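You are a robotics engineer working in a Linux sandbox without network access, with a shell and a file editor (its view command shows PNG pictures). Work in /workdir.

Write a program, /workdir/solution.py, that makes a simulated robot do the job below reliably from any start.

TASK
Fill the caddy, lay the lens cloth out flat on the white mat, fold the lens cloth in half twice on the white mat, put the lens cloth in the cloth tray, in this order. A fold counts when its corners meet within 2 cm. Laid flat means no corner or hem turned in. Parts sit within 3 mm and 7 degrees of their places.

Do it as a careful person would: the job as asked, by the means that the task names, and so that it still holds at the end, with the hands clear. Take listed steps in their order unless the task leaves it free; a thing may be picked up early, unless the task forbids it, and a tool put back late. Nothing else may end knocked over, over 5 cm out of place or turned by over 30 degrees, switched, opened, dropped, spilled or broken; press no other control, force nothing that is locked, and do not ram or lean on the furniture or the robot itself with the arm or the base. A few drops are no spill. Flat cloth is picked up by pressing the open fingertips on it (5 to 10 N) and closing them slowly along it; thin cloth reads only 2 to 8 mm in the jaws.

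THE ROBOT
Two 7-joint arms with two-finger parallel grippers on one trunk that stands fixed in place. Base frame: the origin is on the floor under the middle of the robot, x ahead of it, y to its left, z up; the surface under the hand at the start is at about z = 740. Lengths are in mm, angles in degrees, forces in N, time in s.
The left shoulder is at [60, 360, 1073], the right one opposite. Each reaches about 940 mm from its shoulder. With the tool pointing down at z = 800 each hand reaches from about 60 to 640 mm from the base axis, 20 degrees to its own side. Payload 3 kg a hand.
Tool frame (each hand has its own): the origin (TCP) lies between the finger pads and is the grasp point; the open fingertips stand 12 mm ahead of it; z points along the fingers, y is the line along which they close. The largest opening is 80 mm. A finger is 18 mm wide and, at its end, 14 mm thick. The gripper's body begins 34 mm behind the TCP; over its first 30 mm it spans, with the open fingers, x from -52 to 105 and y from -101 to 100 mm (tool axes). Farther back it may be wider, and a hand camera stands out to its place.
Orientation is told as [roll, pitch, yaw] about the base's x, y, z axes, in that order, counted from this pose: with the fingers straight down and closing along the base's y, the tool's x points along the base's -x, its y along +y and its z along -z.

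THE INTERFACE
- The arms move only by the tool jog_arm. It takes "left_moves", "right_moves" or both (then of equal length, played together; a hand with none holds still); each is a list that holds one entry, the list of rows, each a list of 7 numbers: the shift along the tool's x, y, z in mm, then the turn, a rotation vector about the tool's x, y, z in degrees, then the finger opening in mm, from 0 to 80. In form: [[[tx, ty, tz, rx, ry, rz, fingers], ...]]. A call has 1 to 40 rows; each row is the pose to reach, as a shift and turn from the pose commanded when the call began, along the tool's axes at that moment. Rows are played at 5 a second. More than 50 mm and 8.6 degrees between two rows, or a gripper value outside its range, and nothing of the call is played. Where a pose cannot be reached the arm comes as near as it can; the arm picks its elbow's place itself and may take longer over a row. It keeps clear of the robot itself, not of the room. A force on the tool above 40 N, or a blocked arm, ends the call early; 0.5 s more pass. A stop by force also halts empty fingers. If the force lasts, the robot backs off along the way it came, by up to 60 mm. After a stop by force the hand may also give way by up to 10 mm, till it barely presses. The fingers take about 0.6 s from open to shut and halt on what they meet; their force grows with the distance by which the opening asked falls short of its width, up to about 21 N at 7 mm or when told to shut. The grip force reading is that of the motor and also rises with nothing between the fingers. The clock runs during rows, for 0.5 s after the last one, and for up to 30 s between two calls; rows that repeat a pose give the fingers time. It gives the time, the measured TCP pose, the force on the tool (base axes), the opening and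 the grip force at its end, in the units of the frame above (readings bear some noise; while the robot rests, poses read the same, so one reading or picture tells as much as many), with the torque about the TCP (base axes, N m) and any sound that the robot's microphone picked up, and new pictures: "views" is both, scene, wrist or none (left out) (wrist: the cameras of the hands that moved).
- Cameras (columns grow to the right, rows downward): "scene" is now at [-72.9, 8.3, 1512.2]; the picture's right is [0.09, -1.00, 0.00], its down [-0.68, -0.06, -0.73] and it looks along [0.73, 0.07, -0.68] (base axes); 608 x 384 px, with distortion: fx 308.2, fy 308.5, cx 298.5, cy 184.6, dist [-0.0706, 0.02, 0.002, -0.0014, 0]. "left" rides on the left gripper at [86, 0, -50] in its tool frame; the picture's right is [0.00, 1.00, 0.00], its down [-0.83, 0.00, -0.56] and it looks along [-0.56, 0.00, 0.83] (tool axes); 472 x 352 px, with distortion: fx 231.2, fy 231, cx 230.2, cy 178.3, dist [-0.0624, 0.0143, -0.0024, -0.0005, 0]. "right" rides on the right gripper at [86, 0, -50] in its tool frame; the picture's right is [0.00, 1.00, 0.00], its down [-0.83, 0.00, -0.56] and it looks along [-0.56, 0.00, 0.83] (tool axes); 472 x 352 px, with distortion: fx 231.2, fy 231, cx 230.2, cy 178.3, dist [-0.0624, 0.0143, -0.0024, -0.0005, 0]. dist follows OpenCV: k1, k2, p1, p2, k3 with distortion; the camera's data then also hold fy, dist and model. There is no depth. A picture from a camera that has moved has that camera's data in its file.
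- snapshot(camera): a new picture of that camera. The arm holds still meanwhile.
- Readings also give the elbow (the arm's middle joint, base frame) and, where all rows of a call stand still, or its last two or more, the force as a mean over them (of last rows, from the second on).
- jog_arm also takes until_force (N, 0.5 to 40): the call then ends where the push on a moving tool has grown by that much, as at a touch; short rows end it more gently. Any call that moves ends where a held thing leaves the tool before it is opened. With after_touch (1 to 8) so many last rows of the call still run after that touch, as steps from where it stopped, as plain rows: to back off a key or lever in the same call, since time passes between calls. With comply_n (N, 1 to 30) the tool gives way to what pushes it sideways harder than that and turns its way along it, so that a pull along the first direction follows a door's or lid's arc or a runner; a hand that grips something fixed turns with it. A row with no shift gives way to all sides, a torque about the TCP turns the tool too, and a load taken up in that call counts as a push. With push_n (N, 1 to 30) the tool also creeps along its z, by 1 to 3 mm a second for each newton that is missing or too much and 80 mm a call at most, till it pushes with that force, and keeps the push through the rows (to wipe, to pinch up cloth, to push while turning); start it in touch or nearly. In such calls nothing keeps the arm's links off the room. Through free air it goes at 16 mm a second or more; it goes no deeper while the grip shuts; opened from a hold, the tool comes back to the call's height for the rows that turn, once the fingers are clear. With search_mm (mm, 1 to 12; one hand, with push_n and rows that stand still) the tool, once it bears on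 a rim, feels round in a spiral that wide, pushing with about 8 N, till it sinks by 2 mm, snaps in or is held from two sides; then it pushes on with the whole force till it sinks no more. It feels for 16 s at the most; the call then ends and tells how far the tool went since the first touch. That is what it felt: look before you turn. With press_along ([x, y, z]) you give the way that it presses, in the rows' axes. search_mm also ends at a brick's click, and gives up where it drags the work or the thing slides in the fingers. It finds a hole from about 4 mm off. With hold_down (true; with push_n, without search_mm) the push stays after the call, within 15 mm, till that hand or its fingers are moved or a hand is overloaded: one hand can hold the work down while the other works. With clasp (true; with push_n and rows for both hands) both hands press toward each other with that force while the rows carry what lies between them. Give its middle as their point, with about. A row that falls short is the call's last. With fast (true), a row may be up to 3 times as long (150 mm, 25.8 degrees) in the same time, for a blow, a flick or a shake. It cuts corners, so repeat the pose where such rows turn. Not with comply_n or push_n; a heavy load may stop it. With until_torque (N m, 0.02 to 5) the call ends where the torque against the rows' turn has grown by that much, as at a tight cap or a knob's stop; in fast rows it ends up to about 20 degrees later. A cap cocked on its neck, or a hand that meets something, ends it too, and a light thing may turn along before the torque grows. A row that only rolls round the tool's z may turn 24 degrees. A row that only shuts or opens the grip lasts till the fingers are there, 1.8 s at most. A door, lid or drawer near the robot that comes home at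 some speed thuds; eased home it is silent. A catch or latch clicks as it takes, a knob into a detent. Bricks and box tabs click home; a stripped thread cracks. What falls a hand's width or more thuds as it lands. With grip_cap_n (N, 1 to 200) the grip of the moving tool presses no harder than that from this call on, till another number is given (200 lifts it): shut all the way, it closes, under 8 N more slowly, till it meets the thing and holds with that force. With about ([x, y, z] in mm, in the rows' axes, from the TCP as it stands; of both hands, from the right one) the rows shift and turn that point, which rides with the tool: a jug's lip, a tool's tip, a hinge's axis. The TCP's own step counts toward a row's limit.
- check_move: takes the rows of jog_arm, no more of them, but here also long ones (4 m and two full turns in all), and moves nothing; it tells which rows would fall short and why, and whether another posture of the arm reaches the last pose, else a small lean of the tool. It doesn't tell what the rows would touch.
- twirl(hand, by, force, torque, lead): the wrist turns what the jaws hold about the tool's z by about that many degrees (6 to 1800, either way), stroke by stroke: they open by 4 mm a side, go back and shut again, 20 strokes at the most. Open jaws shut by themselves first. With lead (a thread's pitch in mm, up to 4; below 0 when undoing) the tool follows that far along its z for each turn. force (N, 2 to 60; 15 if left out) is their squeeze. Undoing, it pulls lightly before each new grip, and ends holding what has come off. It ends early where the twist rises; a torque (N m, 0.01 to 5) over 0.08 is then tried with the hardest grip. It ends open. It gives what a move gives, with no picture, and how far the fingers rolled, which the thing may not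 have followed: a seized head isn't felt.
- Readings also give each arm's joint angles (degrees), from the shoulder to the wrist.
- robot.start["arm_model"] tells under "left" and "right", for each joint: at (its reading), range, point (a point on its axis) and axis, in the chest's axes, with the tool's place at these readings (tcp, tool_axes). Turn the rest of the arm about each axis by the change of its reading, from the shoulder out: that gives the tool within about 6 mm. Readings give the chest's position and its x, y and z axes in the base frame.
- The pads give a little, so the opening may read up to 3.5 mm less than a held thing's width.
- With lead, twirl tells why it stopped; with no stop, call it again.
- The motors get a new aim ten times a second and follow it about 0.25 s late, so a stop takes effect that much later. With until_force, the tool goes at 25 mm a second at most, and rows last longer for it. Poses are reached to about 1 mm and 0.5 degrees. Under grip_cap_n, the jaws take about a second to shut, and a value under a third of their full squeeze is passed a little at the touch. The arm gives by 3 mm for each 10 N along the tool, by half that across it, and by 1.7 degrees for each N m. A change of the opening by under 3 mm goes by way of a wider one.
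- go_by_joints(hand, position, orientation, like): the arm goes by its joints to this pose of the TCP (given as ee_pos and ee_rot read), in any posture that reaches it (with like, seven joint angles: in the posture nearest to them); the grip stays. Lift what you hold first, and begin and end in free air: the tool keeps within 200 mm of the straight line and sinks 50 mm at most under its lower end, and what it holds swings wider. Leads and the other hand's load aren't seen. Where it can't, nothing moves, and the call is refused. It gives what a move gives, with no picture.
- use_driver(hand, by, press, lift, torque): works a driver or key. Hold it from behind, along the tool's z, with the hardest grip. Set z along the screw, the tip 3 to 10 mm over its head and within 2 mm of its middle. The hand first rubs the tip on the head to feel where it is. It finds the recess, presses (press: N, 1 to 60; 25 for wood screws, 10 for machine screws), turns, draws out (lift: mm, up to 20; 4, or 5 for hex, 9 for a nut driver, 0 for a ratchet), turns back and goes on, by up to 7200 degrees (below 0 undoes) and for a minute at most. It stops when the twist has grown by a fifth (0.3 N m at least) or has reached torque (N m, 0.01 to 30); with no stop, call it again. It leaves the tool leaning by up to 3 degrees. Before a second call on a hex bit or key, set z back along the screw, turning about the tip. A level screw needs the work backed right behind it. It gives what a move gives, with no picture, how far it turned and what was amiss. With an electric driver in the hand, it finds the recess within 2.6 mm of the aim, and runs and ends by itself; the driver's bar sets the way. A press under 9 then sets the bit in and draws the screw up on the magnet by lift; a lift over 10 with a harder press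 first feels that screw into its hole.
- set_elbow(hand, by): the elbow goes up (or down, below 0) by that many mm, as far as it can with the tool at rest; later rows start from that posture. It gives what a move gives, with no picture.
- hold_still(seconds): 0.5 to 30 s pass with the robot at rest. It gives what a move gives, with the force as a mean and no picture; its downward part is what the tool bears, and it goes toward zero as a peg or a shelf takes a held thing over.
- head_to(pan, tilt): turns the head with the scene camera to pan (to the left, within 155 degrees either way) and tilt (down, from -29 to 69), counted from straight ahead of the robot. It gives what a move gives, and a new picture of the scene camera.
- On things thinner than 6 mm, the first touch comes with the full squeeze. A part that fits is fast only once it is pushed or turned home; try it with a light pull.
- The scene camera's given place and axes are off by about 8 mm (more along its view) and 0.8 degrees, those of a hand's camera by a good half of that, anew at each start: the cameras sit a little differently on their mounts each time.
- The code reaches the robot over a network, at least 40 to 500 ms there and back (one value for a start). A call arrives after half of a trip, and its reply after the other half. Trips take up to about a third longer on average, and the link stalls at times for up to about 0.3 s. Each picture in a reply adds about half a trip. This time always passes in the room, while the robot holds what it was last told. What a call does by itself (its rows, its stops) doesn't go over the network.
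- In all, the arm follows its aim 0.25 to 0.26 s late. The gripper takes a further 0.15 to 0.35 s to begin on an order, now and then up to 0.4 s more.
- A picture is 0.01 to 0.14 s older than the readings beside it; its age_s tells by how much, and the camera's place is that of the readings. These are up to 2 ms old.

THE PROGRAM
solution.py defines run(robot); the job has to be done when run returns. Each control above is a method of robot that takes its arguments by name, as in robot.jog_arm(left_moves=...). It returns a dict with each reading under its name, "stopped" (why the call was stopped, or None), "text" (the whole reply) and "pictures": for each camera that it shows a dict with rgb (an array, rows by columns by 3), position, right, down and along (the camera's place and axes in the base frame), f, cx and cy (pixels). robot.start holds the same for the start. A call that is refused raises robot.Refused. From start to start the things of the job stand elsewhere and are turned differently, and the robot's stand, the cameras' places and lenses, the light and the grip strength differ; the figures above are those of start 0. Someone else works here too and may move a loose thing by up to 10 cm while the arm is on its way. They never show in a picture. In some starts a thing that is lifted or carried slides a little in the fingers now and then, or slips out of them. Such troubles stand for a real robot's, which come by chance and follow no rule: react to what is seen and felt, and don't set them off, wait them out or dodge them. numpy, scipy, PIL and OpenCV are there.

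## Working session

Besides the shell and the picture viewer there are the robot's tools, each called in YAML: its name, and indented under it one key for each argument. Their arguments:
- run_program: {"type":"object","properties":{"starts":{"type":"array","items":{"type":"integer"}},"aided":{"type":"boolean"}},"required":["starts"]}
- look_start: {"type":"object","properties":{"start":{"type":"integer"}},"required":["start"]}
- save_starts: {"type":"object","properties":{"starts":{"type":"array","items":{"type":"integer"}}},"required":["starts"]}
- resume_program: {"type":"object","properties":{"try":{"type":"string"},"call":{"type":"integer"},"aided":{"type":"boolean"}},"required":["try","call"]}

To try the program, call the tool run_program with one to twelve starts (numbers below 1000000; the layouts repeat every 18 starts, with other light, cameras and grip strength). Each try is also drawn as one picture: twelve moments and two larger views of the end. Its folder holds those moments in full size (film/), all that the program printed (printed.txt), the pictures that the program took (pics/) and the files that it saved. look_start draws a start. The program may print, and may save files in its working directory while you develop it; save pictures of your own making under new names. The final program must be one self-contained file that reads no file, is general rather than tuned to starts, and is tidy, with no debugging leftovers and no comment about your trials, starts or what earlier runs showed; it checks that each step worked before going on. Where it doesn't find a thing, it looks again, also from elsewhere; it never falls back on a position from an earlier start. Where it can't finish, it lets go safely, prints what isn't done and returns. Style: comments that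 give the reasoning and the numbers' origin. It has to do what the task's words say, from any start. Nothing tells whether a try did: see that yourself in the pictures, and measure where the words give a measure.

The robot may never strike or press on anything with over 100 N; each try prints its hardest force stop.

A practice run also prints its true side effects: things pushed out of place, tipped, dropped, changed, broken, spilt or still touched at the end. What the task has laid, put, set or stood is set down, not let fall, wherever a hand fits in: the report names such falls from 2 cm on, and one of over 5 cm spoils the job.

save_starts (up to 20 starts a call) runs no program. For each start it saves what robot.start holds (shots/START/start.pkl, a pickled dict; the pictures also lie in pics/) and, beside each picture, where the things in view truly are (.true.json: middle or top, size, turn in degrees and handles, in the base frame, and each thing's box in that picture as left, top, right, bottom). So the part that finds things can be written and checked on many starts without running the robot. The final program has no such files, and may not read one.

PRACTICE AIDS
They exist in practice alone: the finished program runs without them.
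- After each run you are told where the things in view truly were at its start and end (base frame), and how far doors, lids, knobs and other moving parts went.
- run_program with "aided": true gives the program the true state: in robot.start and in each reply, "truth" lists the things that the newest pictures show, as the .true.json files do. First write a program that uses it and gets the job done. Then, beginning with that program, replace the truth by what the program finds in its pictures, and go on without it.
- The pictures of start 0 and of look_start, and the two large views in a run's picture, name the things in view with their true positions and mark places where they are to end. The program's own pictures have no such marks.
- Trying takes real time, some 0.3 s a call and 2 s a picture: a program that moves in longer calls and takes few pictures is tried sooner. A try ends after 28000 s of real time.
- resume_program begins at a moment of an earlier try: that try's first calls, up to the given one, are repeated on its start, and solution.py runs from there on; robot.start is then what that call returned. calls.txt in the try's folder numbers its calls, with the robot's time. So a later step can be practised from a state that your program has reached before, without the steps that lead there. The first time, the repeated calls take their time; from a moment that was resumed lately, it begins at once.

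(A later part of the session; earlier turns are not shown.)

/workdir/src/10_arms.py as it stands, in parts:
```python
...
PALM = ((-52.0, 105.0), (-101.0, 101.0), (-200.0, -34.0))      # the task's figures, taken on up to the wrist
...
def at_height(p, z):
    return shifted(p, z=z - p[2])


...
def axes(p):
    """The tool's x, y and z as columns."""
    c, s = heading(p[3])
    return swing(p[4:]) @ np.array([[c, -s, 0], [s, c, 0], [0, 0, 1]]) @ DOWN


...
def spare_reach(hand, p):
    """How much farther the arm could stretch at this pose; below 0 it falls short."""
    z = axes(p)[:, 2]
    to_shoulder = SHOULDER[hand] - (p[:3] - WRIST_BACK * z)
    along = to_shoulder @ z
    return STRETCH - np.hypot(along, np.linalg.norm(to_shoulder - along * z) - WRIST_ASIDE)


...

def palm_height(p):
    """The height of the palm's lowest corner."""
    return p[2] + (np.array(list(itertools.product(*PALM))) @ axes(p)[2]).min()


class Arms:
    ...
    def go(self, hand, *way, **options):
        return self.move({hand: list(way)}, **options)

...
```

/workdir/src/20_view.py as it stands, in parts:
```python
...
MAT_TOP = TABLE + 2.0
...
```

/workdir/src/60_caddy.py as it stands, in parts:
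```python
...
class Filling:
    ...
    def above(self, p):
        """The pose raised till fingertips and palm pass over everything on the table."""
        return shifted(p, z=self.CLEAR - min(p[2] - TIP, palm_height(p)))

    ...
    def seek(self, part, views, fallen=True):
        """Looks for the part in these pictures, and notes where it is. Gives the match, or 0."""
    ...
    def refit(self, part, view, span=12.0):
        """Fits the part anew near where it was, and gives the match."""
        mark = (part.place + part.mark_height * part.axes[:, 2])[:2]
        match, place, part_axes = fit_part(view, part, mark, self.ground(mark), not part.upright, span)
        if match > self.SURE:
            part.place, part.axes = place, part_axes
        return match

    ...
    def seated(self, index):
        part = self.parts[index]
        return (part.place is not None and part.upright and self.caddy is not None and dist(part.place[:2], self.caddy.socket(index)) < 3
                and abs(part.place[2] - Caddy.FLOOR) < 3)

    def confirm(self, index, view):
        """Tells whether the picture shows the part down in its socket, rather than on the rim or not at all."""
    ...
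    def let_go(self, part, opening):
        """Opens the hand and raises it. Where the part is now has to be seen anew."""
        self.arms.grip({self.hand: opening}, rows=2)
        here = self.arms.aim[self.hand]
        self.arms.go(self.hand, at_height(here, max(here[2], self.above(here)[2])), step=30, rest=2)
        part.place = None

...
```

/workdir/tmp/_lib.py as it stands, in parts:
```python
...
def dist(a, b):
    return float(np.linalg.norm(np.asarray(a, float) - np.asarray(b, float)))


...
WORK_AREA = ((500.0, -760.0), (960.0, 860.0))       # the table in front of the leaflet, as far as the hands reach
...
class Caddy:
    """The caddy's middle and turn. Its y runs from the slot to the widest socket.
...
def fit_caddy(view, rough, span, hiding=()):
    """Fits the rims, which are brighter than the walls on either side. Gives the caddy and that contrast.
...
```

```bash
cd /workdir; cat src/60_caddy.py
```

```text
# ----------------------------------------------------------------------------------- filling the caddy

class Grip:
    """Where a held part is in the hand, in the tool's axes."""

    def __init__(self, part, view):
        tool_axes = axes(view.tool)
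        self.part, self.place, self.axes = part, (part.place - view.tool[:3]) @ tool_axes, tool_axes.T @ part.axes
        self.place[1] = 0       # the jaws have centred it
        self.first = (self.place, self.axes, *self.fit(view))

    def placed(self, tool):
        return tool[:3] + axes(tool) @ self.place, axes(tool) @ self.axes

    def plumb(self, near, foot):
        """The pose close to near that stands the part upright with its foot at this place."""
        upright = Rotation.from_rotvec(np.cross(self.placed(near)[1][:, 2], [0, 0, 1])).as_matrix() @ axes(near)
        return pose_of(foot - upright @ self.place, upright, near[3])

    def fit(self, view):
        """Between flat pads the part can only slide and swing in their plane."""
        tool, tool_axes = view.tool[:3], axes(view.tool)
        ways = np.array([[0, 0, 1, 0, 0, 0], [0, 0, 0, *tool_axes[:, 1]], [*heading(view.tool[3]), 0, 0, 0, 0]])
        _, place, part_axes = nudged(view, self.part, *self.placed(view.tool), ways,
                                     spread((15, 1.5), (20, 2), (6, 1.5)), whole_match, tool)
        for size in (2.0, 0.6):
            _, place, part_axes = nudged(view, self.part, place, part_axes, ways, spread(*[(size, size / 4)] * 3),
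                                         edge_match, tool)
        return (place - tool) @ tool_axes, tool_axes.T @ part_axes

    def update(self, view):
        """Follows a slip. A single fit is soft along the camera's view, so only its change since the grip counts,
        and only where that moves the outline plainly."""
        place, part_axes, fit_place, fit_axes = self.first
        new_place, new_axes = self.fit(view)
        tool, tool_axes = view.tool[:3], axes(view.tool)
        fits = [(tool + tool_axes @ p, tool_axes @ a) for p, a in ((fit_place, fit_axes), (new_place, new_axes))]
        before, after = (view.pixels(self.part.points @ a.T + p) for p, a in fits)
        old, new = (float(whole_match(view, *outline(view, self.part, *fit)[1:])) for fit in fits)
        self.moved = (float(np.linalg.norm(after - before, axis=1).mean()), float(new / old))
        # Another background alone moves the fit by up to 10 pixels or betters it by a third, but not both.
        if self.moved[0] > 6 and new > 1.25 * old:
            turn = new_axes @ fit_axes.T
            self.place, self.axes = new_place + turn @ (place - fit_place), turn @ part_axes


class Filling:
    """Stands the parts in their sockets, one by one."""

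    CLEAR = TABLE + 128     # over the tallest thing, the blower in its socket, with 14 to spare
    SURE = 1.1              # right fits match 1.3 to 2.4, fits to the bare table under 0.8

    def __init__(self, bench):
        self.bench, self.arms = bench, bench.arms
        self.parts, self.hand = make_parts(), "left"
        self.caddy = self.home = None       # home is where the caddy stood at first
        self.caddy_lost = False
        self.width = 0.0                    # of the part, across the planned grip

    def run(self):
        self.find_caddy(self.bench.first_views)
        for index, part in enumerate(self.parts):
            if not self.seated(index):
                self.seek(part, self.bench.first_views, fallen=False)
        for _ in range(3):
            for index, part in enumerate(self.parts):
                for _ in range(16):
                    if self.seated(index):
                        break
                    if part.place is None:
                        self.search(part)
                    elif part.upright:
                        self.transfer(index)
                    else:
                        self.stand_up(part)
                if not self.seated(index):
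                    raise Trouble(f"the {part.name} is not in the caddy")
            self.find_caddy([], self.caddy)
            if all(self.seated(i) for i in range(len(self.parts))):
                return
        raise Trouble("the caddy is not filled")

    # ---- looking

    def above(self, p):
        """The pose raised till fingertips and palm pass over everything on the table."""
        return shifted(p, z=self.CLEAR - min(p[2] - TIP, palm_height(p)))

    def travel(self, goal, opening):
        here = self.arms.aim[self.hand]
        self.arms.go(self.hand, at_height(here, max(here[2], self.above(here)[2])), (goal, opening), rest=3)

    def look_at(self, xy, yaw=0.0, z=905.0):
        """A picture with xy in its middle, where the camera's axis meets things 25 tall."""
        back = 0.675 * (z + 50 - TABLE - 25) - 86
        self.travel(within_reach(self.hand, pose(xy - back * heading(yaw), z, yaw)), 80)
        return self.bench.look(self.hand)

    def sweep(self):
        """Pictures of the table round the caddy and the mat, for when a thing is not where it was."""
        aside = SIDE[self.hand] * np.array([0, 1.0])
        middle = self.bench.mat.middle + [-60, 0]
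        for offset, yaw in ((300, 0), (100, -40), (500, 30), (300, -90), (-150, -30)):
            yield self.look_at(middle + offset * aside, yaw * SIDE[self.hand], 1000)

    def find_caddy(self, views, near=None):
        """Measures the caddy from above and sees which parts stand in it."""
        views = list(views)
        for extra in itertools.chain([None], self.sweep()):
            views += [extra] if extra else []
            rough = find_caddy(views, self.bench.mat) if views else near
            if rough is None:
                continue
            view = self.look_at(rough.middle, z=925)
            inside = [self.seated(i) for i in range(len(self.parts))]
            hiding = [s for i, p in enumerate(self.parts) if inside[i]
                      for s in p.solids(lifted(rough.socket(i), Caddy.FLOOR), turned(np.eye(3), rough.turn).T)]
            # The rims stand out by 0.11 to 0.19 where the fit is right, and by under 0.07 elsewhere.
            caddy, contrast = fit_caddy(view, rough, 6 if rough is near else 18, hiding)
            self.found = contrast
            if contrast < 0.08:
                continue
            self.caddy, self.home = caddy, caddy.middle if rough is not near else self.home
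            for index, part in enumerate(self.parts):
                if self.confirm(index, view):
                    part.place, part.axes = self.seat(index)
                elif inside[index]:
                    part.place = None
            return
        raise Trouble("the caddy was not found")

    def ground(self, xy):
        return Caddy.RIM if self.caddy.covers(xy) else self.bench.ground(xy)

    def seek(self, part, views, fallen=True):
        """Looks for the part in these pictures, and notes where it is. Gives the match, or 0."""
        best = (self.SURE, None, None)
        for lying in (False, True)[:1 + fallen]:
            for spot in mark_spots(views, part, lying, self.bench.tray)[:4]:
                seeing = [v for v in views if v.tool is not None
                          and sample(v.mask("clear"), v.pixels(lifted([spot], TABLE + 30)))[0] > 0.5]
                seeing = sorted(seeing, key=lambda v: dist(v.place[:2], spot))[:2]
                for view, ground in itertools.product(seeing, {self.ground(spot), self.bench.ground(spot)}):
                    match, place, part_axes = fit_part(view, part, spot, ground, lying, span=18)
                    # Standing and lying can look alike from one side, but not from two.
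                    if fallen and match > best[0]:
                        match = np.mean([match_at(v, part, place, part_axes) for v in seeing])
                    if match > best[0] and not self.taken(part, place + part_axes[:, 2] * part.mark_height):
                        best = (match, place, part_axes)
        if best[1] is None:
            return 0.0
        _, part.place, part.axes = best
        return best[0]

    def taken(self, part, place):
        """Whether a find is only another part that is known to stand there."""
        return any(p is not part and p.place is not None and dist(p.place[:2], place[:2]) < 24 for p in self.parts)

    def search(self, part):
        """Looks round the table, first under the hand, and makes sure of a find from two sides."""
        under_hand = (self.look_at(self.arms.aim[self.hand][:2], z=980) for _ in range(1))
        for view in itertools.chain(under_hand, self.sweep()):
            if self.seek(part, [view]):
                xy = (part.place + part.axes[:, 2] * part.height / 2)[:2]
                out = azimuth(outward(self.hand, xy))
                if self.seek(part, [self.look_at(xy, out + turn, 920) for turn in (-50, 40)]) > 1.25:
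                    return
        part.place = None
        raise Trouble(f"the {part.name} was not found")

    def refit(self, part, view, span=12.0):
        """Fits the part anew near where it was, and gives the match."""
        mark = (part.place + part.mark_height * part.axes[:, 2])[:2]
        match, place, part_axes = fit_part(view, part, mark, self.ground(mark), not part.upright, span)
        if match > self.SURE:
            part.place, part.axes = place, part_axes
        return match

    def review(self, view):
        """Brings the places of all loose parts up to date: one that has moved must not get in the hand's way.
        Gives those that the picture should show and does not."""
        loose = [p for i, p in enumerate(self.parts) if p.place is not None and not self.seated(i)]
        shown = [p for p in loose if sample(view.mask("clear"), view.pixels(p.skin()[::5])).mean() > 0.8]
        return [p for p in shown if self.refit(p, view) < 1.25 and self.seek(p, [view], not p.upright) < 1.25]

    def seated(self, index):
        part = self.parts[index]
        return (part.place is not None and part.upright and self.caddy is not None and dist(part.place[:2], self.caddy.socket(index)) < 3
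                and abs(part.place[2] - Caddy.FLOOR) < 3)

    def confirm(self, index, view):
        """Tells whether the picture shows the part down in its socket, rather than on the rim or not at all."""
        part, (socket, upright) = self.parts[index], self.seat(index)
        down, up = (nudged(view, part, socket + [0, 0, z], upright, np.eye(6)[:3], spread((1, 1), (1, 1), (2, 1)),
                           whole_match, socket) for z in (0, Caddy.RIM - Caddy.FLOOR))
        self.verdict = (down[0], up[0])
        # A part in its socket matches 1.3 to 1.9, an empty socket under 0.75.
        return down[0] > max(up[0], 0.95)

    # ---- planning

    def obstacles(self, part):
        return np.concatenate([self.caddy.skin()] + [p.skin() for p in self.parts
                                                     if p is not part and p.place is not None])

    def worth(self, p, opening, obstacles):
        """How good a gripping pose is: room round the hand first, then reach. Below 0 it will not do."""
        near = obstacles[np.linalg.norm(obstacles[:, :2] - p[:2], axis=1) < 190]
        gaps = [hand_gap(shifted(p, z=z), opening, near) for z in (0, 15, 30, 50)] if len(near) else []
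        gap, reach = min(gaps + [palm_height(p) - MAT_TOP]), spare_reach(self.hand, p)
        if gap < 2 or reach < 6 or yaw_room(self.hand, p) < 0:
            return min(gap - 2, reach - 6, yaw_room(self.hand, p)) - 50
        return min(gap, 12) + min(reach, 30) / 4

    def plan(self, index):
        """Gives the pose and the opening for taking the part, and notes the pose for setting it down.

        The hand may lean about the line along which it closes, by the same angle in both; the part stays upright.
        """
        part, obstacles = self.parts[index], self.obstacles(self.parts[index])

        def best(xy, z, yaws, lean, opening, near_yaw):
            poses = [pose(xy, z + part.grip, yaw, lean * heading(yaw)) for yaw in yaws]
            return max(((self.worth(p, opening, obstacles) - 0.01 * abs(p[3] - near_yaw), p) for p in poses),
                       key=lambda c: c[0])

        any_yaw, both_ends = np.arange(-225, 226, 15), np.array([-360, -180, 0, 180])
        plans = []
        for (across, width), lean in itertools.product(zip((0, 90), part.widths), (0, 10, 20, 30, -10, -20)):
            put_yaws, take_yaws = (any_yaw if part.is_round else turn + across + both_ends
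                                   for turn in (self.caddy.turn, azimuth(part.axes[:, 0])))
            put_worth, put = best(self.caddy.socket(index), Caddy.FLOOR, put_yaws, lean, width + 10, 0)
            for room in (18, 10):
                take_worth, take = best(part.place, part.place[2], take_yaws, lean, width + room, put[3])
                # A plain, wide-open grip on the broad faces is worth a few mm of room.
                plain = 0.3 * room - 0.15 * abs(lean) - 0.1 * across
                plans.append((put_worth + take_worth + plain, take, put, width + room, width))
        _, take, self.put, opening, self.width = max(plans, key=lambda p: p[0])
        return take, opening

    def route(self, part, take, put):
        """The way for carrying: as low as clears all things, round them if need be, so that little can come of a
        slip. It leaves 17 under the foot, since a part may slide that far down in the fingers."""
        obstacles, radius = self.obstacles(part), np.linalg.norm(part.points[:, :2], axis=1).max()
        detours = [(0, 0)] + list(itertools.product((-70, -130), (0, -70, 70)))
        for foot, detour in itertools.product(np.arange(Caddy.RIM + 18, self.CLEAR + 12, 12), detours):
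            start, end = (at_height(p, foot + part.grip) for p in (take, put))
            via = shifted(end, *detour)
            via[3:] += (start - end)[3:] * dist(via[:2], end[:2]) / (dist(via[:2], end[:2]) + dist(via[:2], start[:2]))
            way = np.concatenate([np.linspace(start, via, 16), np.linspace(via, end, 8)])
            tall = obstacles[obstacles[:, 2] > foot - 17, :2]
            gaps = np.array([(hand_gap(p, self.width, obstacles),
                              np.linalg.norm(tall - p[:2], axis=1).min(initial=99) - radius) for p in way])
            if np.all(gaps.min(0) >= np.minimum(10, gaps[[0, -1]].min(0) - 1)):
                break
        return [start, via, end]

    def free_spot(self, part, poses_at):
        """The best of the poses that poses_at gives for spots on the mat."""
        obstacles = self.obstacles(part)
        spots = self.bench.mat.middle + spread((60, 60), (60, 60)) + [-30, 40 * SIDE[self.hand]]
        return max((p for xy in spots for p in poses_at(xy)), key=lambda p: self.worth(p, 80, obstacles)
                   + min(np.linalg.norm(obstacles[:, :2] - p[:2], axis=1).min(), 130) / 10)

    # ---- doing

    def approach(self, part, plan):
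        """Brings the open hand down round the part. plan gives the pose for that and the opening, from the part's
        place as last seen. Tells whether the part is there as planned."""
        arms, hand, upright = self.arms, self.hand, part.upright
        # The part may have been moved meanwhile, so the aim is taken from straight above it.
        for attempt in range(5):
            take, opening = plan()
            if attempt and dist(arms.aim[hand][:2], take[:2]) < 15 and dist(arms.aim[hand][3:], take[3:]) < 12:
                break
            self.travel(self.above(take), opening)
            if part in self.review(self.bench.look(hand)) or part.upright != upright:
                part.place = None
                return False
        arms.go(hand, (self.above(take), opening), take, step=25, rest=3)
        seen = part.place
        if upright and (self.refit(part, self.bench.look(hand), 6) < self.SURE or dist(part.place, seen) > 5):
            self.let_go(part, opening)
            return False
        take[:2] += (part.place - seen)[:2]
        if dist(arms.measured(hand)[:2], take[:2]) > 1.5:
            arms.trim(hand, take)
        arms.grip({hand: 0}, rows=2)
        if not self.holds():
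            self.let_go(part, opening)
        return part.place is not None

    def let_go(self, part, opening):
        """Opens the hand and raises it. Where the part is now has to be seen anew."""
        self.arms.grip({self.hand: opening}, rows=2)
        here = self.arms.aim[self.hand]
        self.arms.go(self.hand, at_height(here, max(here[2], self.above(here)[2])), step=30, rest=2)
        part.place = None

    def transfer(self, index):
        """One try at taking the part to its socket. Whatever comes of it, the hand ends empty."""
        part, arms, hand = self.parts[index], self.arms, self.hand
        if not self.approach(part, lambda: self.plan(index)):
            return
        grip, take = Grip(part, self.bench.look(hand)), arms.aim[hand]
        way = self.route(part, take, self.put)
        way.append(at_height(way[-1], Caddy.RIM + 18 + part.grip))
        seated = arms.go(hand, *way, step=30, rest=3) and self.holds() and self.insert(index, grip)
        if not seated and self.holds():
            arms.go(hand, *way[::-1], at_height(take, take[2] + 20), step=25)
            arms.go(hand, shifted(take, z=-4), step=4, until_force=3)
        self.let_go(part, self.width + 10)
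        if seated and self.confirm(index, self.bench.look(hand)):
            part.place, part.axes = self.seat(index)
        if self.caddy_lost:
            self.caddy_lost = False
            self.find_caddy([], self.caddy)

    def stand_up(self, part):
        """One try at standing a fallen part on a free spot of the mat.

        The hand takes it leaning 21 degrees toward the foot and swings on by 90; in both poses the palm just clears
        the table. Where that first pose can't be had, the part is only laid down a better way round.
        """
        arms, hand, height = self.arms, self.hand, 46.0

        def plan():
            skin = (part.skin() - part.place) @ part.axes
            across = skin[abs(skin[:, 2] - height) < 9] @ part.axes.T[:, :2] @ left_of(part.axes[:2, 2])
            self.width, spot = np.ptp(across), part.place + height * part.axes[:, 2]
            opening, footward = min(self.width + 22, 80), azimuth(-part.axes[:2, 2])
            low = max(spot[2], self.ground(spot) + 16)
            poses = [within_reach(hand, pose(spot, low, footward + turn)) for turn in (-360, -180, 0, 180)]
            poses += [pose(spot, low, footward + turn, 21 * heading(footward)) for turn in (-360, 0)]
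            worths = np.array([self.worth(p, opening, self.obstacles(part)) for p in poses]) + [0, 0, 0, 0, 30, 30]
            self.standing = worths.argmax() > 3
            return poses[worths.argmax()], opening

        if not self.approach(part, plan):
            return
        take = arms.aim[hand]

        def poses_at(xy):
            out = azimuth(outward(hand, xy))
            if self.standing:
                return [pose(xy, MAT_TOP + height, yaw, -69 * heading(yaw))
                        for yaw in out - SIDE[hand] * np.array([175, 150, 125])]
            return [pose(xy, take[2] - self.ground(take) + MAT_TOP, out + turn, turned(take[4:], out + turn - take[3]))
                    for turn in SIDE[hand] * np.array([45, -135])]

        put = self.free_spot(part, poses_at)
        level = pose(put, 0, put[3], turned(take[4:], put[3] - take[3]))
        if arms.go(hand, self.above(take), self.above(level), self.above(put), shifted(put, z=18), step=30):
            arms.go(hand, shifted(put, z=-6), step=3, until_force=2.5)
        opening = min(self.width + 22, 80)
        arms.grip({hand: opening}, rows=2)
        if self.standing:
            # Back along the fingers first, or the palm would catch the part's top.
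            back = shifted(arms.aim[hand], *(-45 * axes(put)[:, 2]))
            arms.go(hand, back, self.above(back), self.above(pose(put, 0, put[3])), step=30)
        self.let_go(part, opening)

    def holds(self):
        # The pads give by up to 3.5.
        return self.width - 6 < self.arms.width(self.hand) < self.width + 4

    def insert(self, index, grip):
        """Lowers the held part into its socket. Tells whether it stands on the socket's floor.

        The sockets leave 1 mm a side, no more than the arm's own play. So the foot goes in tilted, with its low
        edge well inside the rim; the slanting edge then centres it as a chamfer would.
        """
        part, arms, hand = self.parts[index], self.arms, self.hand
        self.note = []
        for tilt, inside, press in ((13, 3.0, 0.3), (15, 4.0, 1.5), (15, 5.0, 3.0)):
            view = self.bench.look(hand)
            grip.update(view)
            hiding = part.solids(*grip.placed(view.tool))
            hiding += [s for i, p in enumerate(self.parts) if self.seated(i) for s in p.solids(p.place, p.axes)]
            caddy, contrast = fit_caddy(view, self.caddy, 6, hiding)
            if contrast < 0.07:
                self.caddy_lost = True
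                return False
            self.move_caddy(caddy)
            socket, clear = lifted(self.caddy.socket(index), Caddy.RIM), arms.aim[hand]
            level = grip.plumb(clear, socket)
            if not part.is_round:
                level[3] += wrap(self.caddy.turn - azimuth(grip.placed(level)[1][:, 0]), 180)
                level = grip.plumb(level, socket)
            toward, edge, dip = self.entry(part, grip, level, tilt)

            def stage(back, depth, angle):
                # The tilted flank overhangs the foot's edge; back counts from the flank at the rim's height.
                back += max(depth, 0) * np.tan(np.radians(angle))
                return shifted(tipped(level, edge, toward, angle), *(-back * toward), -depth)

            deep = Caddy.RIM - Caddy.FLOOR
            arms.go(hand, stage(inside, -10, tilt), stage(inside, -3, tilt), step=8, turn=5, rest=1)
            arms.go(hand, stage(inside, 1.5, tilt), stage(-press, 2.5, tilt), stage(-press, dip + 1.5, tilt),
                    stage(-press, dip + 3, 0), stage(0, deep + 4, 0), step=2, turn=2, until_force=7)
            self.note.append((contrast, self.caddy.middle, toward, arms.measured(hand)[2] - level[2] + deep))
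            if not self.holds():
                return False
            # After a slide in the fingers the floor comes that much earlier than reckoned, but the rim comes 15.
            if arms.measured(hand)[2] < level[2] - deep + 5:
                return True
            arms.go(hand, shifted(arms.aim[hand], z=12), clear, step=8, turn=5, rest=3)
        return False

    def entry(self, part, grip, level, tilt):
        """The way to tilt the part that leaves most room: that direction, the foot's lowest point, and how deep
        this gets before the foot's sides meet the rim. A box goes in corner first."""
        obstacles, (place, part_axes) = self.obstacles(part), grip.placed(level)
        foot = part.points[part.points[:, 2] == 0] @ part_axes.T + place
        tall = obstacles[obstacles[:, 2] > Caddy.RIM + 5]

        def room(toward):
            p = tipped(level, foot[np.argmax(foot[:, :2] @ toward)], toward, tilt)
            beside = cdist(part.skin(*grip.placed(p))[::3], tall[::3]).min() if len(tall) else 10
            # The foot may nudge the caddy a little that way, which had best be toward where it stood.
            homeward = np.clip(toward @ (self.home - self.caddy.middle), -2, 2)
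            return self.worth(p, self.width, obstacles) + min(beside, 10) + 2 * homeward

        toward = max(heading(level[3] + (np.arange(0, 360, 30) if part.is_round else np.arange(45, 360, 90))).T,
                     key=room)
        dip = np.sin(np.radians(tilt)) * np.abs(part.points[part.points[:, 2] == 0, 1]).max()
        return toward, foot[np.argmax(foot[:, :2] @ toward)], dip

    def move_caddy(self, caddy):
        """Notes the caddy's new place; what stands in it has gone along."""
        inside = [i for i in range(len(self.parts)) if self.seated(i)]
        self.caddy = caddy
        for i in inside:
            self.parts[i].place, self.parts[i].axes = self.seat(i)

    def seat(self, index):
        return lifted(self.caddy.socket(index), Caddy.FLOOR), turned(np.eye(3), self.caddy.turn).T
```

```bash
cd /workdir; cat src/40_parts.py; cat dev/e3.py dev/log.py dev/dbg.py dev/mk.sh dev/shots.py
```

```text
# ---------------------------------------------------------------------------- the parts and the caddy

WORK_AREA = ((500.0, -760.0), (960.0, 860.0))       # the table in front of the leaflet, as far as the hands reach


def circle(radius, count=24):
    return radius * heading(np.arange(count) * 360.0 / count).T


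def lathed(*rings):
    return np.concatenate([lifted(circle(radius), z) for radius, z in rings])


def boxed(length, width, *heights):
    return np.array([(x * length / 2, y * width / 2, z) for x in (-1, 1) for y in (-1, 1) for z in heights], float)


class Part:
    """A part as convex pieces of one colour each, in its own frame: the origin under its foot, z up.

    It is sought by the colour mark, whose middle lies at the height mark_height. It is gripped at the height grip,
    where it has these widths: one if it is round, else across its y and across its x. place and axes tell where
    it was last seen.
    """

    def __init__(self, name, pieces, mark, grip, *widths):
        self.name, self.pieces, (self.mark, self.mark_height) = name, pieces, mark
        self.grip, self.widths, self.is_round = grip, widths, len(widths) == 1
        self.points = np.concatenate([p for _, p in pieces])
        self.height = self.points[:, 2].max()
        self.place, self.axes = None, np.eye(3)

    @property
    def upright(self):
        return self.axes[2, 2] > 0.9

    def solids(self, place, part_axes):
        return [piece @ part_axes.T + place for _, piece in self.pieces]

    def skin(self, place=None, part_axes=None):
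        """Points on the part's surface, a few mm apart, where it is or would be."""
        blends = np.linspace(0, 1, 12)[:, None, None]
        points = [self.points]
        for _, piece in self.pieces:
            low, high = (piece[piece[:, 2] == pick(piece[:, 2])] for pick in (np.min, np.max))
            if not self.is_round:
                low, high = ((p * blends + p[[2, 3, 0, 1]] * (1 - blends)).reshape(-1, 3) for p in (low, high))
            points.append((low * blends + high * (1 - blends)).reshape(-1, 3))
        part_axes = self.axes if part_axes is None else part_axes
        return np.concatenate(points) @ part_axes.T + (self.place if place is None else place)


def make_parts():
    """The parts in the leaflet's order, which is also that of their sockets. The shapes were measured in level
    pictures; a piece without a colour, a top face or a label, counts by its edges alone. Each grip lies high enough
    for the palm, 34 behind the TCP, to pass over the part's own top and its neighbours in the caddy."""
    bulb = [(24 * np.cos(a), 40 + 32 * np.sin(a)) for a in np.radians(np.arange(-40, 81, 12))]
    return [
        Part("air blower", [("dark", lathed((20, 0), (20, 18))), ("red", lathed(*bulb)),
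                            ("dark", lathed((5.2, 71), (2.2, 108)))], ("red", 42), 88, 10),
        Part("fluid bottle", [("white", lathed((16, 0), (16, 50), (8.8, 60))),
                              ("blue", lathed((8.8, 60), (8.8, 70), (4, 84)))], ("blue", 70), 54, 32),
        Part("swab tube", [("green", lathed((12, 0), (12, 24))), (None, lathed((12, 24), (12, 66))),
                           ("white", lathed((12.8, 66), (12.8, 80))), (None, lathed((12.8, 80)))], ("green", 20), 68, 25),
        Part("dust brush", [("orange", lathed((9, 0), (9, 37))), (None, lathed((7.5, 37), (7.5, 47))),
                            ("dark", lathed((7, 47), (8.8, 62), (6, 66)))], ("orange", 16), 54, 17),
        Part("tissue pack", [("blue", boxed(44, 18, 0, 60)), (None, boxed(44, 18, 60))], ("blue", 40), 52, 18, 44),
    ]


def outline(view, part, place, part_axes):
    """Points on the part's visible outlines: their places, their pixels, the outward normals there, the colours."""
    eye_height = (view.place - place) @ part_axes[:, 2]
    places, pixels, normals, colours, nearer = [], [], [], [], []
    for colour, piece in sorted(part.pieces, key=lambda p: abs(p[1][:, 2].mean() - eye_height)):
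        points = piece @ part_axes.T + place
        shown = view.pixels(points).astype(np.float32)
        if shown.min() < -500:
            break
        order = cv2.convexHull(shown, returnPoints=False)[:, 0]
        ring = np.append(order, order[0])
        run = np.append(0, np.cumsum(np.linalg.norm(np.diff(shown[ring], axis=0), axis=1)))
        steps = np.linspace(0, run[-1], int(np.clip(run[-1] / 3, 12, 60)), endpoint=False) + 0.01
        for step, i in zip(steps, np.searchsorted(run, steps) - 1):
            a, b, share = ring[i], ring[i + 1], (step - run[i]) / (run[i + 1] - run[i])
            pixel = shown[a] + share * (shown[b] - shown[a])
            if all(cv2.pointPolygonTest(hull, pixel.tolist(), True) < -0.2 for hull in nearer):
                places.append(points[a] + share * (points[b] - points[a]))
                pixels.append(pixel)
                normals.append(-left_of(unit(shown[b] - shown[a])))
                colours.append(colour or "")
        if np.ptp(piece[:, 2]) > 0:
            nearer.append(shown[order])
    if not places:
        return np.zeros((0, 3)), np.zeros((0, 2)), np.zeros((0, 2)), np.array([])
    keep = sample(view.mask("clear"), np.array(pixels)) > 0.99
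    return [np.array(a)[keep] for a in (places, pixels, normals, colours)]


def colour_match(view, pixels, normals, colours, leave_out=("", "white")):
    """The share of the outline that has the part's colour inside and not outside. White is left out of a verdict,
    since it does not show on the mat."""
    hits, count = 0.0, 0
    for colour in sorted(set(colours) - set(leave_out)):
        at, step = pixels[..., colours == colour, :], 2.5 * normals[colours == colour]
        hits = hits + (sample(view.mask(colour), at - step) * (1 - sample(view.mask(colour), at + step))).sum(-1)
        count += len(step)
    return hits / max(count, 12) + np.zeros(pixels.shape[:-2])


def edge_match(view, pixels, normals, colours):
    """How sharply the picture changes across the outline; the root keeps strong edges from ruling alone."""
    step = sample(view.rgb, pixels + 0.9 * normals) - sample(view.rgb, pixels - 0.9 * normals)
    return np.sqrt(np.linalg.norm(step, axis=-1)).mean(-1)


def whole_match(view, pixels, normals, colours):
    return colour_match(view, pixels, normals, colours, [""]) + 2 * edge_match(view, pixels, normals, colours)


def match_at(view, part, place, part_axes):
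    """The best match within 2 mm of this place."""
    return nudged(view, part, place, part_axes, np.eye(6)[:2], spread((2, 1), (2, 1)), whole_match, place)[0]


def nudged(view, part, place, part_axes, ways, trials, match, pivot):
    """Tries small moves of the part, and gives the best match with its place and axes.

    ways are shifts and turns about the pivot (rows of six numbers); trials tell how much of each to try.
    """
    points, pixels, normals, colours = outline(view, part, place, part_axes)
    if len(points) < 12:
        return 0.0, place, part_axes
    slopes = [view.pixels(points + w[:3] + np.cross(np.radians(w[3:]), points - pivot)) - view.pixels(points)
              for w in ways]
    scores = match(view, pixels + np.tensordot(trials, slopes, 1), normals, colours)
    move = trials[scores >= 0.995 * scores.max()].mean(0) @ ways
    turn = Rotation.from_rotvec(move[3:], degrees=True).as_matrix()
    return float(scores.max()), pivot + move[:3] + turn @ (place - pivot), turn @ part_axes


def stances(part, lying):
    """The ways a part may rest: its axes, and the height of its foot's middle over the table."""
    if not lying:
        return [(turned(np.eye(3), a).T, 0.0) for a in ([0] if part.is_round else range(0, 180, 10))]
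    flat = np.array([[0, -1, 0], [0, 0, -1], [1, 0, 0]], float)
    on_edge = np.array([[0, 0, 1], [0, -1, 0], [1, 0, 0]], float)
    ways = [flat] if part.is_round else [flat, on_edge]
    return [(turned(w, a).T, -(part.points @ w)[:, 2].min()) for w in ways
            for a in range(0, 360 if part.is_round else 180, 10)]


def fit_part(view, part, xy, ground, lying=False, span=12.0):
    """The part with its mark near xy, fitted to one picture: the match, its place and its axes."""
    on_table = np.eye(6)[[0, 1, 5]]
    best = (0.0, None, None)
    for part_axes, height in stances(part, lying):
        place = np.array([*(xy - part.mark_height * part_axes[:2, 2]), ground + height])
        best = max(best, nudged(view, part, place, part_axes, on_table[:2], spread((span, 1.5), (span, 1.5)),
                                whole_match, place), key=lambda b: b[0])
    _, place, part_axes = best
    if place is None:
        return best
    for most, step in ((2.5, 0.5), (0.8, 0.2)):
        turns = (0, 1) if part.is_round and not lying else (3 * most, 3 * step)
        _, place, part_axes = nudged(view, part, place, part_axes, on_table, spread((most, step), (most, step), turns),
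                                     edge_match, place + part_axes[:, 2] * part.height / 2)
    if lying and not part.is_round:
        place, part_axes = label_up(view, part, place, part_axes)
    return match_at(view, part, place, part_axes), place, part_axes


def label_up(view, part, place, part_axes):
    """The pack looks the same either way round but for its label, which lies in its upper half."""
    face = np.sign((view.place - place) @ part_axes[:, 1]) * part.widths[0] / 2
    low, high = (sample(view.mask("blue"), view.pixels(
        np.insert(spread((10, 2), (6, 2)) + [0, z], 1, face, 1) @ part_axes.T + place)).mean() for z in (16, 44))
    return (place, part_axes) if low >= high else (place + part.height * part_axes[:, 2], part_axes * [-1, 1, -1])


def mark_spots(views, part, lying, tray):
    """The likeliest places of the part's coloured mark on the table, best first."""
    grid = Grid(*WORK_AREA, 3.0)
    heights = np.array([0.7, 1.0]) * max(part.widths[-1], 20) if lying else part.mark_height + np.array([-10, 0, 10])
    score = ndimage.gaussian_filter(np.mean([grid.share(views, part.mark, TABLE + z) for z in heights], 0), 2)
    score[tray.beyond(grid.xy) < 70] = 0        # the tray is blue too
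    peaks = np.argwhere((score == ndimage.maximum_filter(score, 11)) & (score > 0.15))
    return [grid.place(p) for p in sorted(peaks, key=lambda p: -score[tuple(p)])]


class Caddy:
    """The caddy's middle and turn. Its y runs from the slot to the widest socket.

    Measured in pictures from above: the sockets' places along it, the radii of the rims' middles, the half sides
    of the slot's rim, and the heights of the rims and of the sockets' floors.
    """
    SOCKETS, RADII, SLOT = (92.0, 38.0, -9.0, -52.0, -95.0), (22.6, 18.6, 14.6, 11.7), (25.0, 12.2)
    RIM, FLOOR, HALF = TABLE + 23.6, TABLE + 8.0, (34.0, 120.0)

    def __init__(self, middle, turn):
        self.middle, self.turn = np.array(middle, float), float(turn)

    def socket(self, index):
        return self.middle + self.SOCKETS[index] * heading(self.turn + 90)

    def covers(self, xy):
        return bool(np.all(np.abs(turned(xy[:2] - self.middle, -self.turn)) < np.array(self.HALF) - 10))

    def skin(self):
        return lifted(self.middle + turned(self.rims(0), self.turn), self.RIM)

    @classmethod
    def rims(cls, wider):
        rings = [circle(r + wider, 32) + [0, y] for r, y in zip(cls.RADII, cls.SOCKETS)]
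        run, (a, b) = np.linspace(-0.8, 0.8, 10), cls.SLOT
        walls = [np.c_[run * a, np.full(10, s * (b + wider))] for s in (-1, 1)]
        walls += [np.c_[np.full(10, s * (a + wider)), run * b] for s in (-1, 1)]
        return np.concatenate(rings + [w + [0, cls.SOCKETS[4]] for w in walls])


def find_caddy(views, mat):
    """A grey strip of the caddy's size with table on both long sides, roughly; None if there is none."""
    grid = Grid(*WORK_AREA, 4.0)
    off_mat = mat.beyond(grid.xy) > 5
    grey, green = grid.share(views, "grey", TABLE + 8) * off_mat, grid.share(views, "table", TABLE + 8)
    body = spread((24, 8), (112, 8))
    border = np.concatenate([spread((48, 96), (112, 8)), spread((24, 8), (132, 264))])
    fits = [(*grid.peak(grid.mean_at(grey, turned(body, a)) * grid.mean_at(green, turned(border, a))), a)
            for a in range(-90, 90, 6)]
    score, middle, turn = max(fits, key=lambda f: f[0])
    return Caddy(middle, turn) if score > 0.25 else None


def fit_caddy(view, rough, span, hiding=()):
    """Fits the rims, which are brighter than the walls on either side. Gives the caddy and that contrast.

    span is how far off the rough place may be; hiding are the points of convex things that cover some of it.
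    """
    grey, seen = cv2.GaussianBlur(view.rgb.mean(2), (0, 0), 0.5), view.mask("clear").copy()
    for points in hiding:
        pixels = view.pixels(points)
        if pixels.min() > -999:
            cv2.fillConvexPoly(seen, cv2.convexHull(np.round(pixels).astype(np.int32)), 0)
    seen = ndimage.minimum_filter(seen, 5)

    def contrast(middles, turn):
        pixels = [view.pixels(lifted(middles[:, None] + turned(Caddy.rims(d), turn), Caddy.RIM))
                  for d in (0, -2.8, 2.8)]
        (rim, inner, outer), weight = (sample(grey, p) for p in pixels), sample(seen, pixels[0])
        steps = (np.clip(rim - inner, -0.2, 0.2) + np.clip(rim - outer, -0.2, 0.2)) / 2
        return (steps * weight).sum(1) / np.maximum(weight.sum(1), 40)

    best = (0.0, rough)
    turns = [end + a for end in ((0, 180) if span > 10 else (0,)) for a in spread((span * 0.4, 1.2))[:, 0]]
    for shifts in (spread((span, 1.5), (span, 1.5)), spread((1.6, 0.2), (1.6, 0.2))):
        start, best = best[1], (0.0, best[1])
        for turn in turns:
            scores = contrast(start.middle + shifts, start.turn + turn)
            if scores.max() > best[0]:
                best = (float(scores.max()), Caddy(start.middle + shifts[scores.argmax()], wrap(start.turn + turn)))
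        turns = np.arange(-1, 1.1, 0.2)
    return best[1], best[0]


trace(Filling,'plan','route','search','stand_up','approach','refit','free_spot')
_sk=Filling.seek
def _sk2(self,part,views,*a,**k):
    r=_sk(self,part,views,*a,**k); t=next((t for t in (truth_of({'truth':v.truth},part.name) for v in views) if t),None)
    log('  seek',part.name,[v.shot for v in views],fmt(r),r and fmt(part.place+part.axes[:,2]*part.height/2),r and fmt(part.axes[:,2]),'true',t and (t['centre'],t['tilt'])); return r
Filling.seek=_sk2
_fc=Filling.find_caddy
def _fc2(self,*a):
    _fc(self,*a); log('  caddy',fmt(self.caddy.middle),fmt(self.caddy.turn),fmt(self.found),[self.seated(i) for i in range(5)])
Filling.find_caddy=_fc2
_LAST={}
_lk=Bench.look
def _lk2(self,name):
    v=_lk(self,name)
    for t in v.truth or []:
        c=np.array(t.get('centre',t.get('top')),float); o=_LAST.get(t['name'])
        near=v.tool is not None and dist(c[:2],v.tool[:2])<30
        if o is not None and dist(o,c)>2.5 and not near: log(f'   MOVED shot {v.shot}',t['name'],o,'->',c,'tilt',t.get('tilt'))
        _LAST[t['name']]=c
    return v
Bench.look=_lk2
def true_in_tool(view,part):
    t=truth_of({'truth':view.truth},part.name)
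    return t and ((np.array(t['centre'])-view.tool[:3])@axes(view.tool),t['tilt'])
_gi=Grip.__init__
def _gi2(self,part,view):
    _gi(self,part,view); self.t0=true_in_tool(view,part)
    log(f'  grip shot {view.shot}',part.name,'est',fmt(self.place+self.axes[:,2]*part.height/2),'true',fmt(self.t0),'w',view.opening)
Grip.__init__=_gi2
_gu=Grip.update
def _gu2(self,view):
    _gu(self,view); t=true_in_tool(view,self.part)
    log(f'  update shot {view.shot}',self.part.name,'moved',fmt(self.moved),'est',fmt(self.place+self.axes[:,2]*self.part.height/2),'true',fmt(t),'w',view.opening)
    if t and self.t0 and (dist(t[0],self.t0[0])>2.2 or t[1]>3): print('SLID',self.part.name,fmt(t[0]-self.t0[0]),t[1],'moved',fmt(self.moved))
    elif self.moved[0]>6 and self.moved[1]>1.25: print('false slip',self.part.name,fmt(self.moved))
Grip.update=_gu2
_ins=Filling.insert
def _ins2(self,*a):
    r=_ins(self,*a); log('  insert',a[0],r,fmt(self.note)); 
    if len(self.note)>1 or not r: print('insert',a[0],r,len(self.note))
    return r
Filling.insert=_ins2
_cf=Filling.confirm
def _cf2(self,i,v):
    r=_cf(self,i,v); log(f'  confirm shot {v.shot}',i,r,fmt([float(x) for x in self.verdict])); return r
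Filling.confirm=_cf2
def run(robot):
    if 'left_ee_pos' not in robot.start: robot.start=robot.hold_still(seconds=.5)
    b=Bench(Spy(robot))
    try:
        b.survey(); f=Filling(b); f.run(); print('filled')
    except Trouble as e: print('TROUBLE',e)
    finally: save_all(b); print(round(time.time()-_T0))

_LOG=open('log.txt','w')
def log(*a):
    print(*a,file=_LOG); _LOG.flush()
def fmt(v):
    if isinstance(v,np.ndarray): return str(np.round(v,1).tolist()) if v.size<=12 else f'<{v.shape}>'
    if isinstance(v,(float,np.floating)): return f'{v:.2f}'
    if isinstance(v,(list,tuple)): return '('+', '.join(fmt(x) for x in v[:8])+')'
    if isinstance(v,dict): return '{'+', '.join(f'{k}:{fmt(x)}' for k,x in v.items())+'}'
    if hasattr(v,'name'): return str(v.name)
    return str(v)[:60]
_CLOCK=[0,0]
def trace(cls,*names):
    for n in names:
        def mk(f,n=n):
            def g(self,*a,**k):
                r=f(self,*a,**k); log(f'[{_CLOCK[0]:.0f}s c{_CLOCK[1]}] {n}{fmt(a)} -> {fmt(r)}'); return r
            return g
        setattr(cls,n,mk(getattr(cls,n)))
class Spy:
    def __init__(s,r): s._r=r; s.start=r.start; s.Refused=r.Refused; s.last=None
    def __getattr__(s,n):
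        f=getattr(s._r,n)
        def g(**k):
            r=f(**k); _CLOCK[1]+=1; s.last=r
            if isinstance(r,dict) and 'clock' in r:
                _CLOCK[0]=r['clock']
                if r.get('stopped') and 'as much as was asked' not in str(r['stopped']) : log(f'[{r["clock"]:.0f}s c{_CLOCK[1]}] !! {n} stopped: {r["stopped"]}')
                if r.get('sound'): log('   sound',r['sound'])
            return r
        return g
_look=Bench.look; _SHOTS=[]
def _look2(self,name):
    v=_look(self,name); r=self.robot.last
    _SHOTS.append(dict(name=name,pic=r['pictures'][name],tool=v.tool,opening=v.opening,truth=r.get('truth'),clock=_CLOCK[0],call=_CLOCK[1]))
    v.shot=len(_SHOTS)-1; v.truth=r.get('truth'); return v
Bench.look=_look2
def save_all(bench):
    keep(dict(shots=_SHOTS,mounts=bench.mounts,whites=bench.whites,mat=bench.mat and (bench.mat.middle,bench.mat.turn,bench.mat.side)),'all')

# ---- development aids (never part of the final program)
import pickle, time
_T0=time.time()
def truth_of(r,name):
    for t in r.get('truth',[]) or []:
        if t['name']==name: return t
def keep(obj,name):
    pickle.dump(obj,open(name+'.pkl','wb'))
def say(arms,tag,hands=HANDS):
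    r=arms.reply
    print(f"[{r['clock']:.0f}s] {tag} "+' | '.join(f"{h[0]} {np.round(arms.measured(h),1).tolist()} w{arms.width(h)} F{r[h+'_force']}" for h in hands)+(f" STOP {r['stopped']}" if r['stopped'] else ''))
def tcloth(r,tag=''):
    t=truth_of(r,'lens cloth')
    if t: print('   CLOTH',tag,[[int(v) for v in c] for c in t['own_corners']],'top',t['top_z'],'open',t['lies_open'])
    return t
#!/bin/bash
cd /workdir; cat $(ls src/*.py | grep -v 99_) dev/dbg.py dev/log.py "$@" > solution.py; python3 -c "import py_compile;py_compile.compile('solution.py',doraise=True)" && python3 -m pyflakes solution.py 2>/dev/null | head
import sys; sys.path.insert(0,'/workdir/dev')
from load import *
L=lib()
def load(run):
    d=pickle.load(open(f'/workdir/runs/{run}/all.pkl','rb'))
    vs=[]
    for i,s in enumerate(d['shots']):
        v=L.View(s['name'],s['pic'],d['mounts'],d['whites'],s['tool'],s['opening']); v.truth=s['truth']; v.shot=i; v.call=s['call']; v.clock=s['clock']; v.tag=s.get('tag'); vs.append(v)
    return vs,(L.Square(*d['mat']) if d['mat'] else None)
def tr(v,name):
    for t in v.truth or []:
        if t['name']==name: return t
def img(v,scale=1,label=None):
    im=np.clip(v.raw,0,255).astype(np.uint8)[...,::-1].copy()
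    if scale!=1: im=cv2.resize(im,None,fx=scale,fy=scale,interpolation=cv2.INTER_CUBIC if scale>1 else cv2.INTER_AREA)
    cv2.putText(im,label or f'{v.shot} {v.name} c{v.call}',(3,12),0,0.42,(0,255,255),1)
    return im
def dots(im,px,scale,col=(0,0,255),r=1):
    for p in np.reshape(px,(-1,2)): cv2.circle(im,(int(round((p[0]+.5)*scale-.5)),int(round((p[1]+.5)*scale-.5))),r,col,-1)
def sheet(ims,cols,out):
    h=max(i.shape[0] for i in ims); w=max(i.shape[1] for i in ims)
    rows=-(-len(ims)//cols); S=np.zeros((rows*h,cols*w,3),np.uint8)
    for k,i in enumerate(ims): S[k//cols*h:k//cols*h+i.shape[0],k%cols*w:k%cols*w+i.shape[1]]=i
    cv2.imwrite(out,S)
if __name__=='__main__':
    out,cols,scale=sys.argv[1],int(sys.argv[2]),float(sys.argv[3]); ims=[]
    for a in sys.argv[4:]:
        run,ids=a.split(':'); vs,_=load(run)
        for t in ids.split(','):
            r=range(int(t.split('-')[0]),min(int(t.split('-')[1])+1,len(vs))) if '-' in t[1:] else [int(t)]
            ims+=[img(vs[i],scale) for i in r]
    sheet(ims,cols,out)
```

View /workdir/start0/pics/000_scene.png

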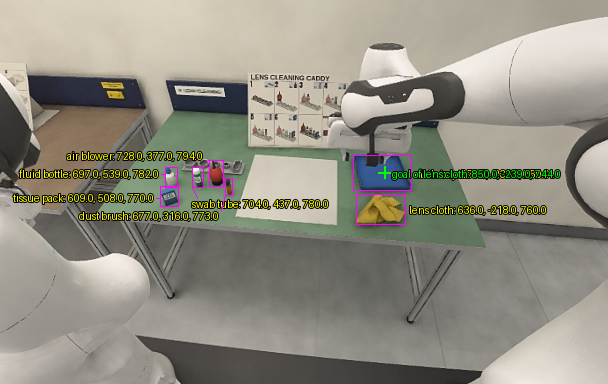

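```bash
cd /workdir; ls runs | tail -20; grep -h "insert\|  caddy" runs/020_*/log.txt | sed 's/\[[^]]*\]//g' | awk '{print $1,$2,$3,$4,$5}' | sort | awk '{printf "%s; ", $0}' | cut -c1-2500; echo; grep -h "update" runs/02[012]_*/log.txt | grep -o "moved ([^)]*)" | tr '\n' ' '
```

```text
018_start3
018_start4
018_start5
018_start6
018_start7
018_start8
018_start9
019_start4
020_start1
020_start2
020_start28
020_start29
020_start30
020_start32
020_start33
020_start4
020_start7
020_start8
021_start1
022_start8
insert 0 True ((0.17, ,; insert 0 True ((0.17, ,; insert 0 True ((0.17, ,; insert 0 True ((0.18, ,; insert 0 True ((0.18, ,; insert 0 True ((0.18, ,; insert 0 True ((0.19, ,; insert 0 True ((0.19, ,; insert 0 True ((0.19, ,; insert 0 True ((0.19, ,; insert 1 True ((0.16, ,; insert 1 True ((0.16, ,; insert 1 True ((0.16, ,; insert 1 True ((0.16, ,; insert 1 True ((0.16, ,; insert 1 True ((0.17, ,; insert 1 True ((0.17, ,; insert 1 True ((0.17, ,; insert 1 True ((0.17, ,; insert 1 True ((0.18, ,; insert 2 True ((0.18, ,; insert 2 True ((0.18, ,; insert 2 True ((0.18, ,; insert 2 True ((0.18, ,; insert 2 True ((0.18, ,; insert 2 True ((0.18, ,; insert 2 True ((0.18, ,; insert 2 True ((0.18, ,; insert 2 True ((0.18, ,; insert 2 True ((0.19, ,; insert 3 True ((0.13, ,; insert 3 True ((0.15, ,; insert 3 True ((0.15, ,; insert 3 True ((0.15, ,; insert 3 True ((0.16, ,; insert 3 True ((0.16, ,; insert 3 True ((0.16, ,; insert 3 True ((0.16, ,; insert 3 True ((0.17, ,; insert 3 True ((0.18, ,; insert 4 False ((0.12, ,; insert 4 False ((0.14, ,; insert 4 True ((0.11, ,; insert 4 True ((0.11, ,; insert 4 True ((0.12, ,; insert 4 True ((0.13, ,; insert 4 True ((0.13, ,; insert 4 True ((0.13, ,; insert 4 True ((0.13, ,; insert 4 True ((0.14, ,; insert 4 True ((0.15, ,; 

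moved (1.84, 0.97) moved (11.23, 1.09) moved (0.16, 0.99) moved (0.31, 0.99) moved (0.37, 1.01) moved (28.22, 0.88) moved (28.54, 1.10) moved (27.79, 0.92) moved (7.77, 0.77) moved (3.36, 0.97) moved (6.25, 1.16) moved (0.28, 1.03) moved (2.11, 1.03) moved (0.25, 1.01) moved (0.09, 0.99) moved (0.59, 0.99) moved (6.17, 1.00) moved (3.80, 1.02) moved (5.53, 1.02) moved (4.83, 1.01) moved (0.82, 1.04) moved (0.22, 1.00) moved (4.93, 0.78) moved (0.61, 1.00) moved (2.18, 0.99) moved (0.24, 1.00) moved (0.13, 1.00) moved (0.35, 0.99) moved (0.39, 1.01) moved (3.59, 1.29) moved (0.20, 1.00) moved (0.07, 1.00) moved (6.16, 1.04) moved (0.24, 1.00) moved (2.55, 1.10) moved (0.18, 1.00) moved (0.08, 1.00) moved (0.15, 1.00) moved (4.84, 1.10) moved (2.88, 1.16) moved (0.10, 1.00) moved (0.21, 0.99) moved (1.61, 1.01) moved (1.09, 1.02) moved (0.23, 1.01) moved (0.40, 1.01) moved (0.77, 1.10) moved (9.75, 1.21) moved (0.49, 1.02) moved (0.70, 1.00) moved (2.09, 1.09) moved (0.64, 1.02) moved (15.38, 1.03) moved (0.23, 1.01) moved (0.47, 1.05) moved (1.07, 1.03) moved (0.13, 1.00) moved (22.12, 0.75) moved (48.99, 1.37) 
```

```bash
cd /workdir; python3 - <<'E'
p='src/60_caddy.py'; s=open(p).read()
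s=s.replace('''        # Another background alone moves the fit by up to 10 pixels or betters it by a third, but not both.
        if self.moved[0] > 6 and new > 1.25 * old:''','''        # Another background alone betters the fit by up to 0.4; after a true slip the new fit is twice as good.
        if self.moved[0] > 6 and new > 1.6 * old:''')
s=s.replace('''        return [p for p in shown if self.refit(p, view) < 1.25 and self.seek(p, [view], not p.upright) < 1.25]
''','''        return [p for p in shown if not self.still_there(p, view) and self.seek(p, [view], not p.upright) < 1.25]

    def still_there(self, part, view):
        """A weak match, as of a white cap against the mat, will do if it has the part where it was."""
        before = part.place
        return self.refit(part, view) > (self.SURE if dist(part.place, before) < 5 else 1.25)
''')
s=s.replace('''            # The rims stand out by 0.11 to 0.19 where the fit is right, and by under 0.07 elsewhere.
            caddy, contrast = fit_caddy(view, rough, 6 if rough is near else 18, hiding)
            self.found = contrast
            if contrast < 0.08:
                continue
''','''            caddy, contrast = fit_caddy(view, rough, 6 if rough is near else 18, hiding)
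            self.found = contrast
            if not self.caddy_shown(view, contrast):
                continue
''')
s=s.replace('''    def ground(self, xy):
        return Caddy.RIM''','''    def caddy_shown(self, view, contrast):
        """The rims stand out by 0.11 to 0.19 where the fit is right, and by under 0.07 elsewhere. Parts in the
        caddy shade them, but then these show that it is there."""
        return contrast > 0.08 or (contrast > 0.04 and any(self.seated(i) and self.confirm(i, view)
                                                           for i in range(len(self.parts))))

    def ground(self, xy):
        return Caddy.RIM''')
s=s.replace('''            if contrast < 0.07:
                self.caddy_lost''','''            if not self.caddy_shown(view, contrast):
                self.caddy_lost''')
s=s.replace('''        gap, reach = min(gaps + [palm_height(p) - MAT_TOP]), spare_reach(self.hand, p)
''','''        gap, reach = min(gaps + [palm_height(p) - MAT_TOP]), spare_reach(self.hand, p)
        gap = min(gap, WORK_AREA[1][0] - palm_corners(p)[:, 0].max())
''')
s=s.replace('''        arms.go(hand, (self.above(take), opening), take, step=25, rest=3)
        seen = part.place
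''','''        arms.go(hand, (self.above(take), opening), at_height(take, take[2] + 45), step=25)
        if not arms.go(hand, take, step=5, rest=3, until_force=8):
            self.let_go(part, opening)
            return False
        seen = part.place
''')
open(p,'w').write(s)
p='src/10_arms.py'; s=open(p).read()
s=s.replace('''def palm_height(p):
    """The height of the palm's lowest corner."""
    return p[2] + (np.array(list(itertools.product(*PALM))) @ axes(p)[2]).min()
''','''def palm_corners(p):
    return p[:3] + np.array(list(itertools.product(*PALM))) @ axes(p).T


def palm_height(p):
    return palm_corners(p)[:, 2].min()
''')
open(p,'w').write(s)
E
grep -n "still_there" -A4 src/60_caddy.py | head -20; sed -i 's/self.moved\[1\]>1.25/self.moved[1]>1.6/' dev/e3.py; dev/mk.sh dev/e3.py
```

```text
190:        return [p for p in shown if not self.still_there(p, view) and self.seek(p, [view], not p.upright) < 1.25]
191-
192:    def still_there(self, part, view):
193-        """A weak match, as of a white cap against the mat, will do if it has the part where it was."""
194-        before = part.place
195-        return self.refit(part, view) > (self.SURE if dist(part.place, before) < 5 else 1.25)
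196-
```

```bash
cd /workdir; python3 - <<'E'
p='src/60_caddy.py'; s=open(p).read()
s=s.replace('''        before = part.place
        return self.refit(part, view) > (self.SURE if dist(part.place, before) < 5 else 1.25)
''','''        before, match = part.place, self.refit(part, view)
        return match > (self.SURE if dist(part.place, before) < 5 else 1.25)
''')
open(p,'w').write(s)
E
dev/mk.sh dev/e3.py
```

```text
(no output)
```

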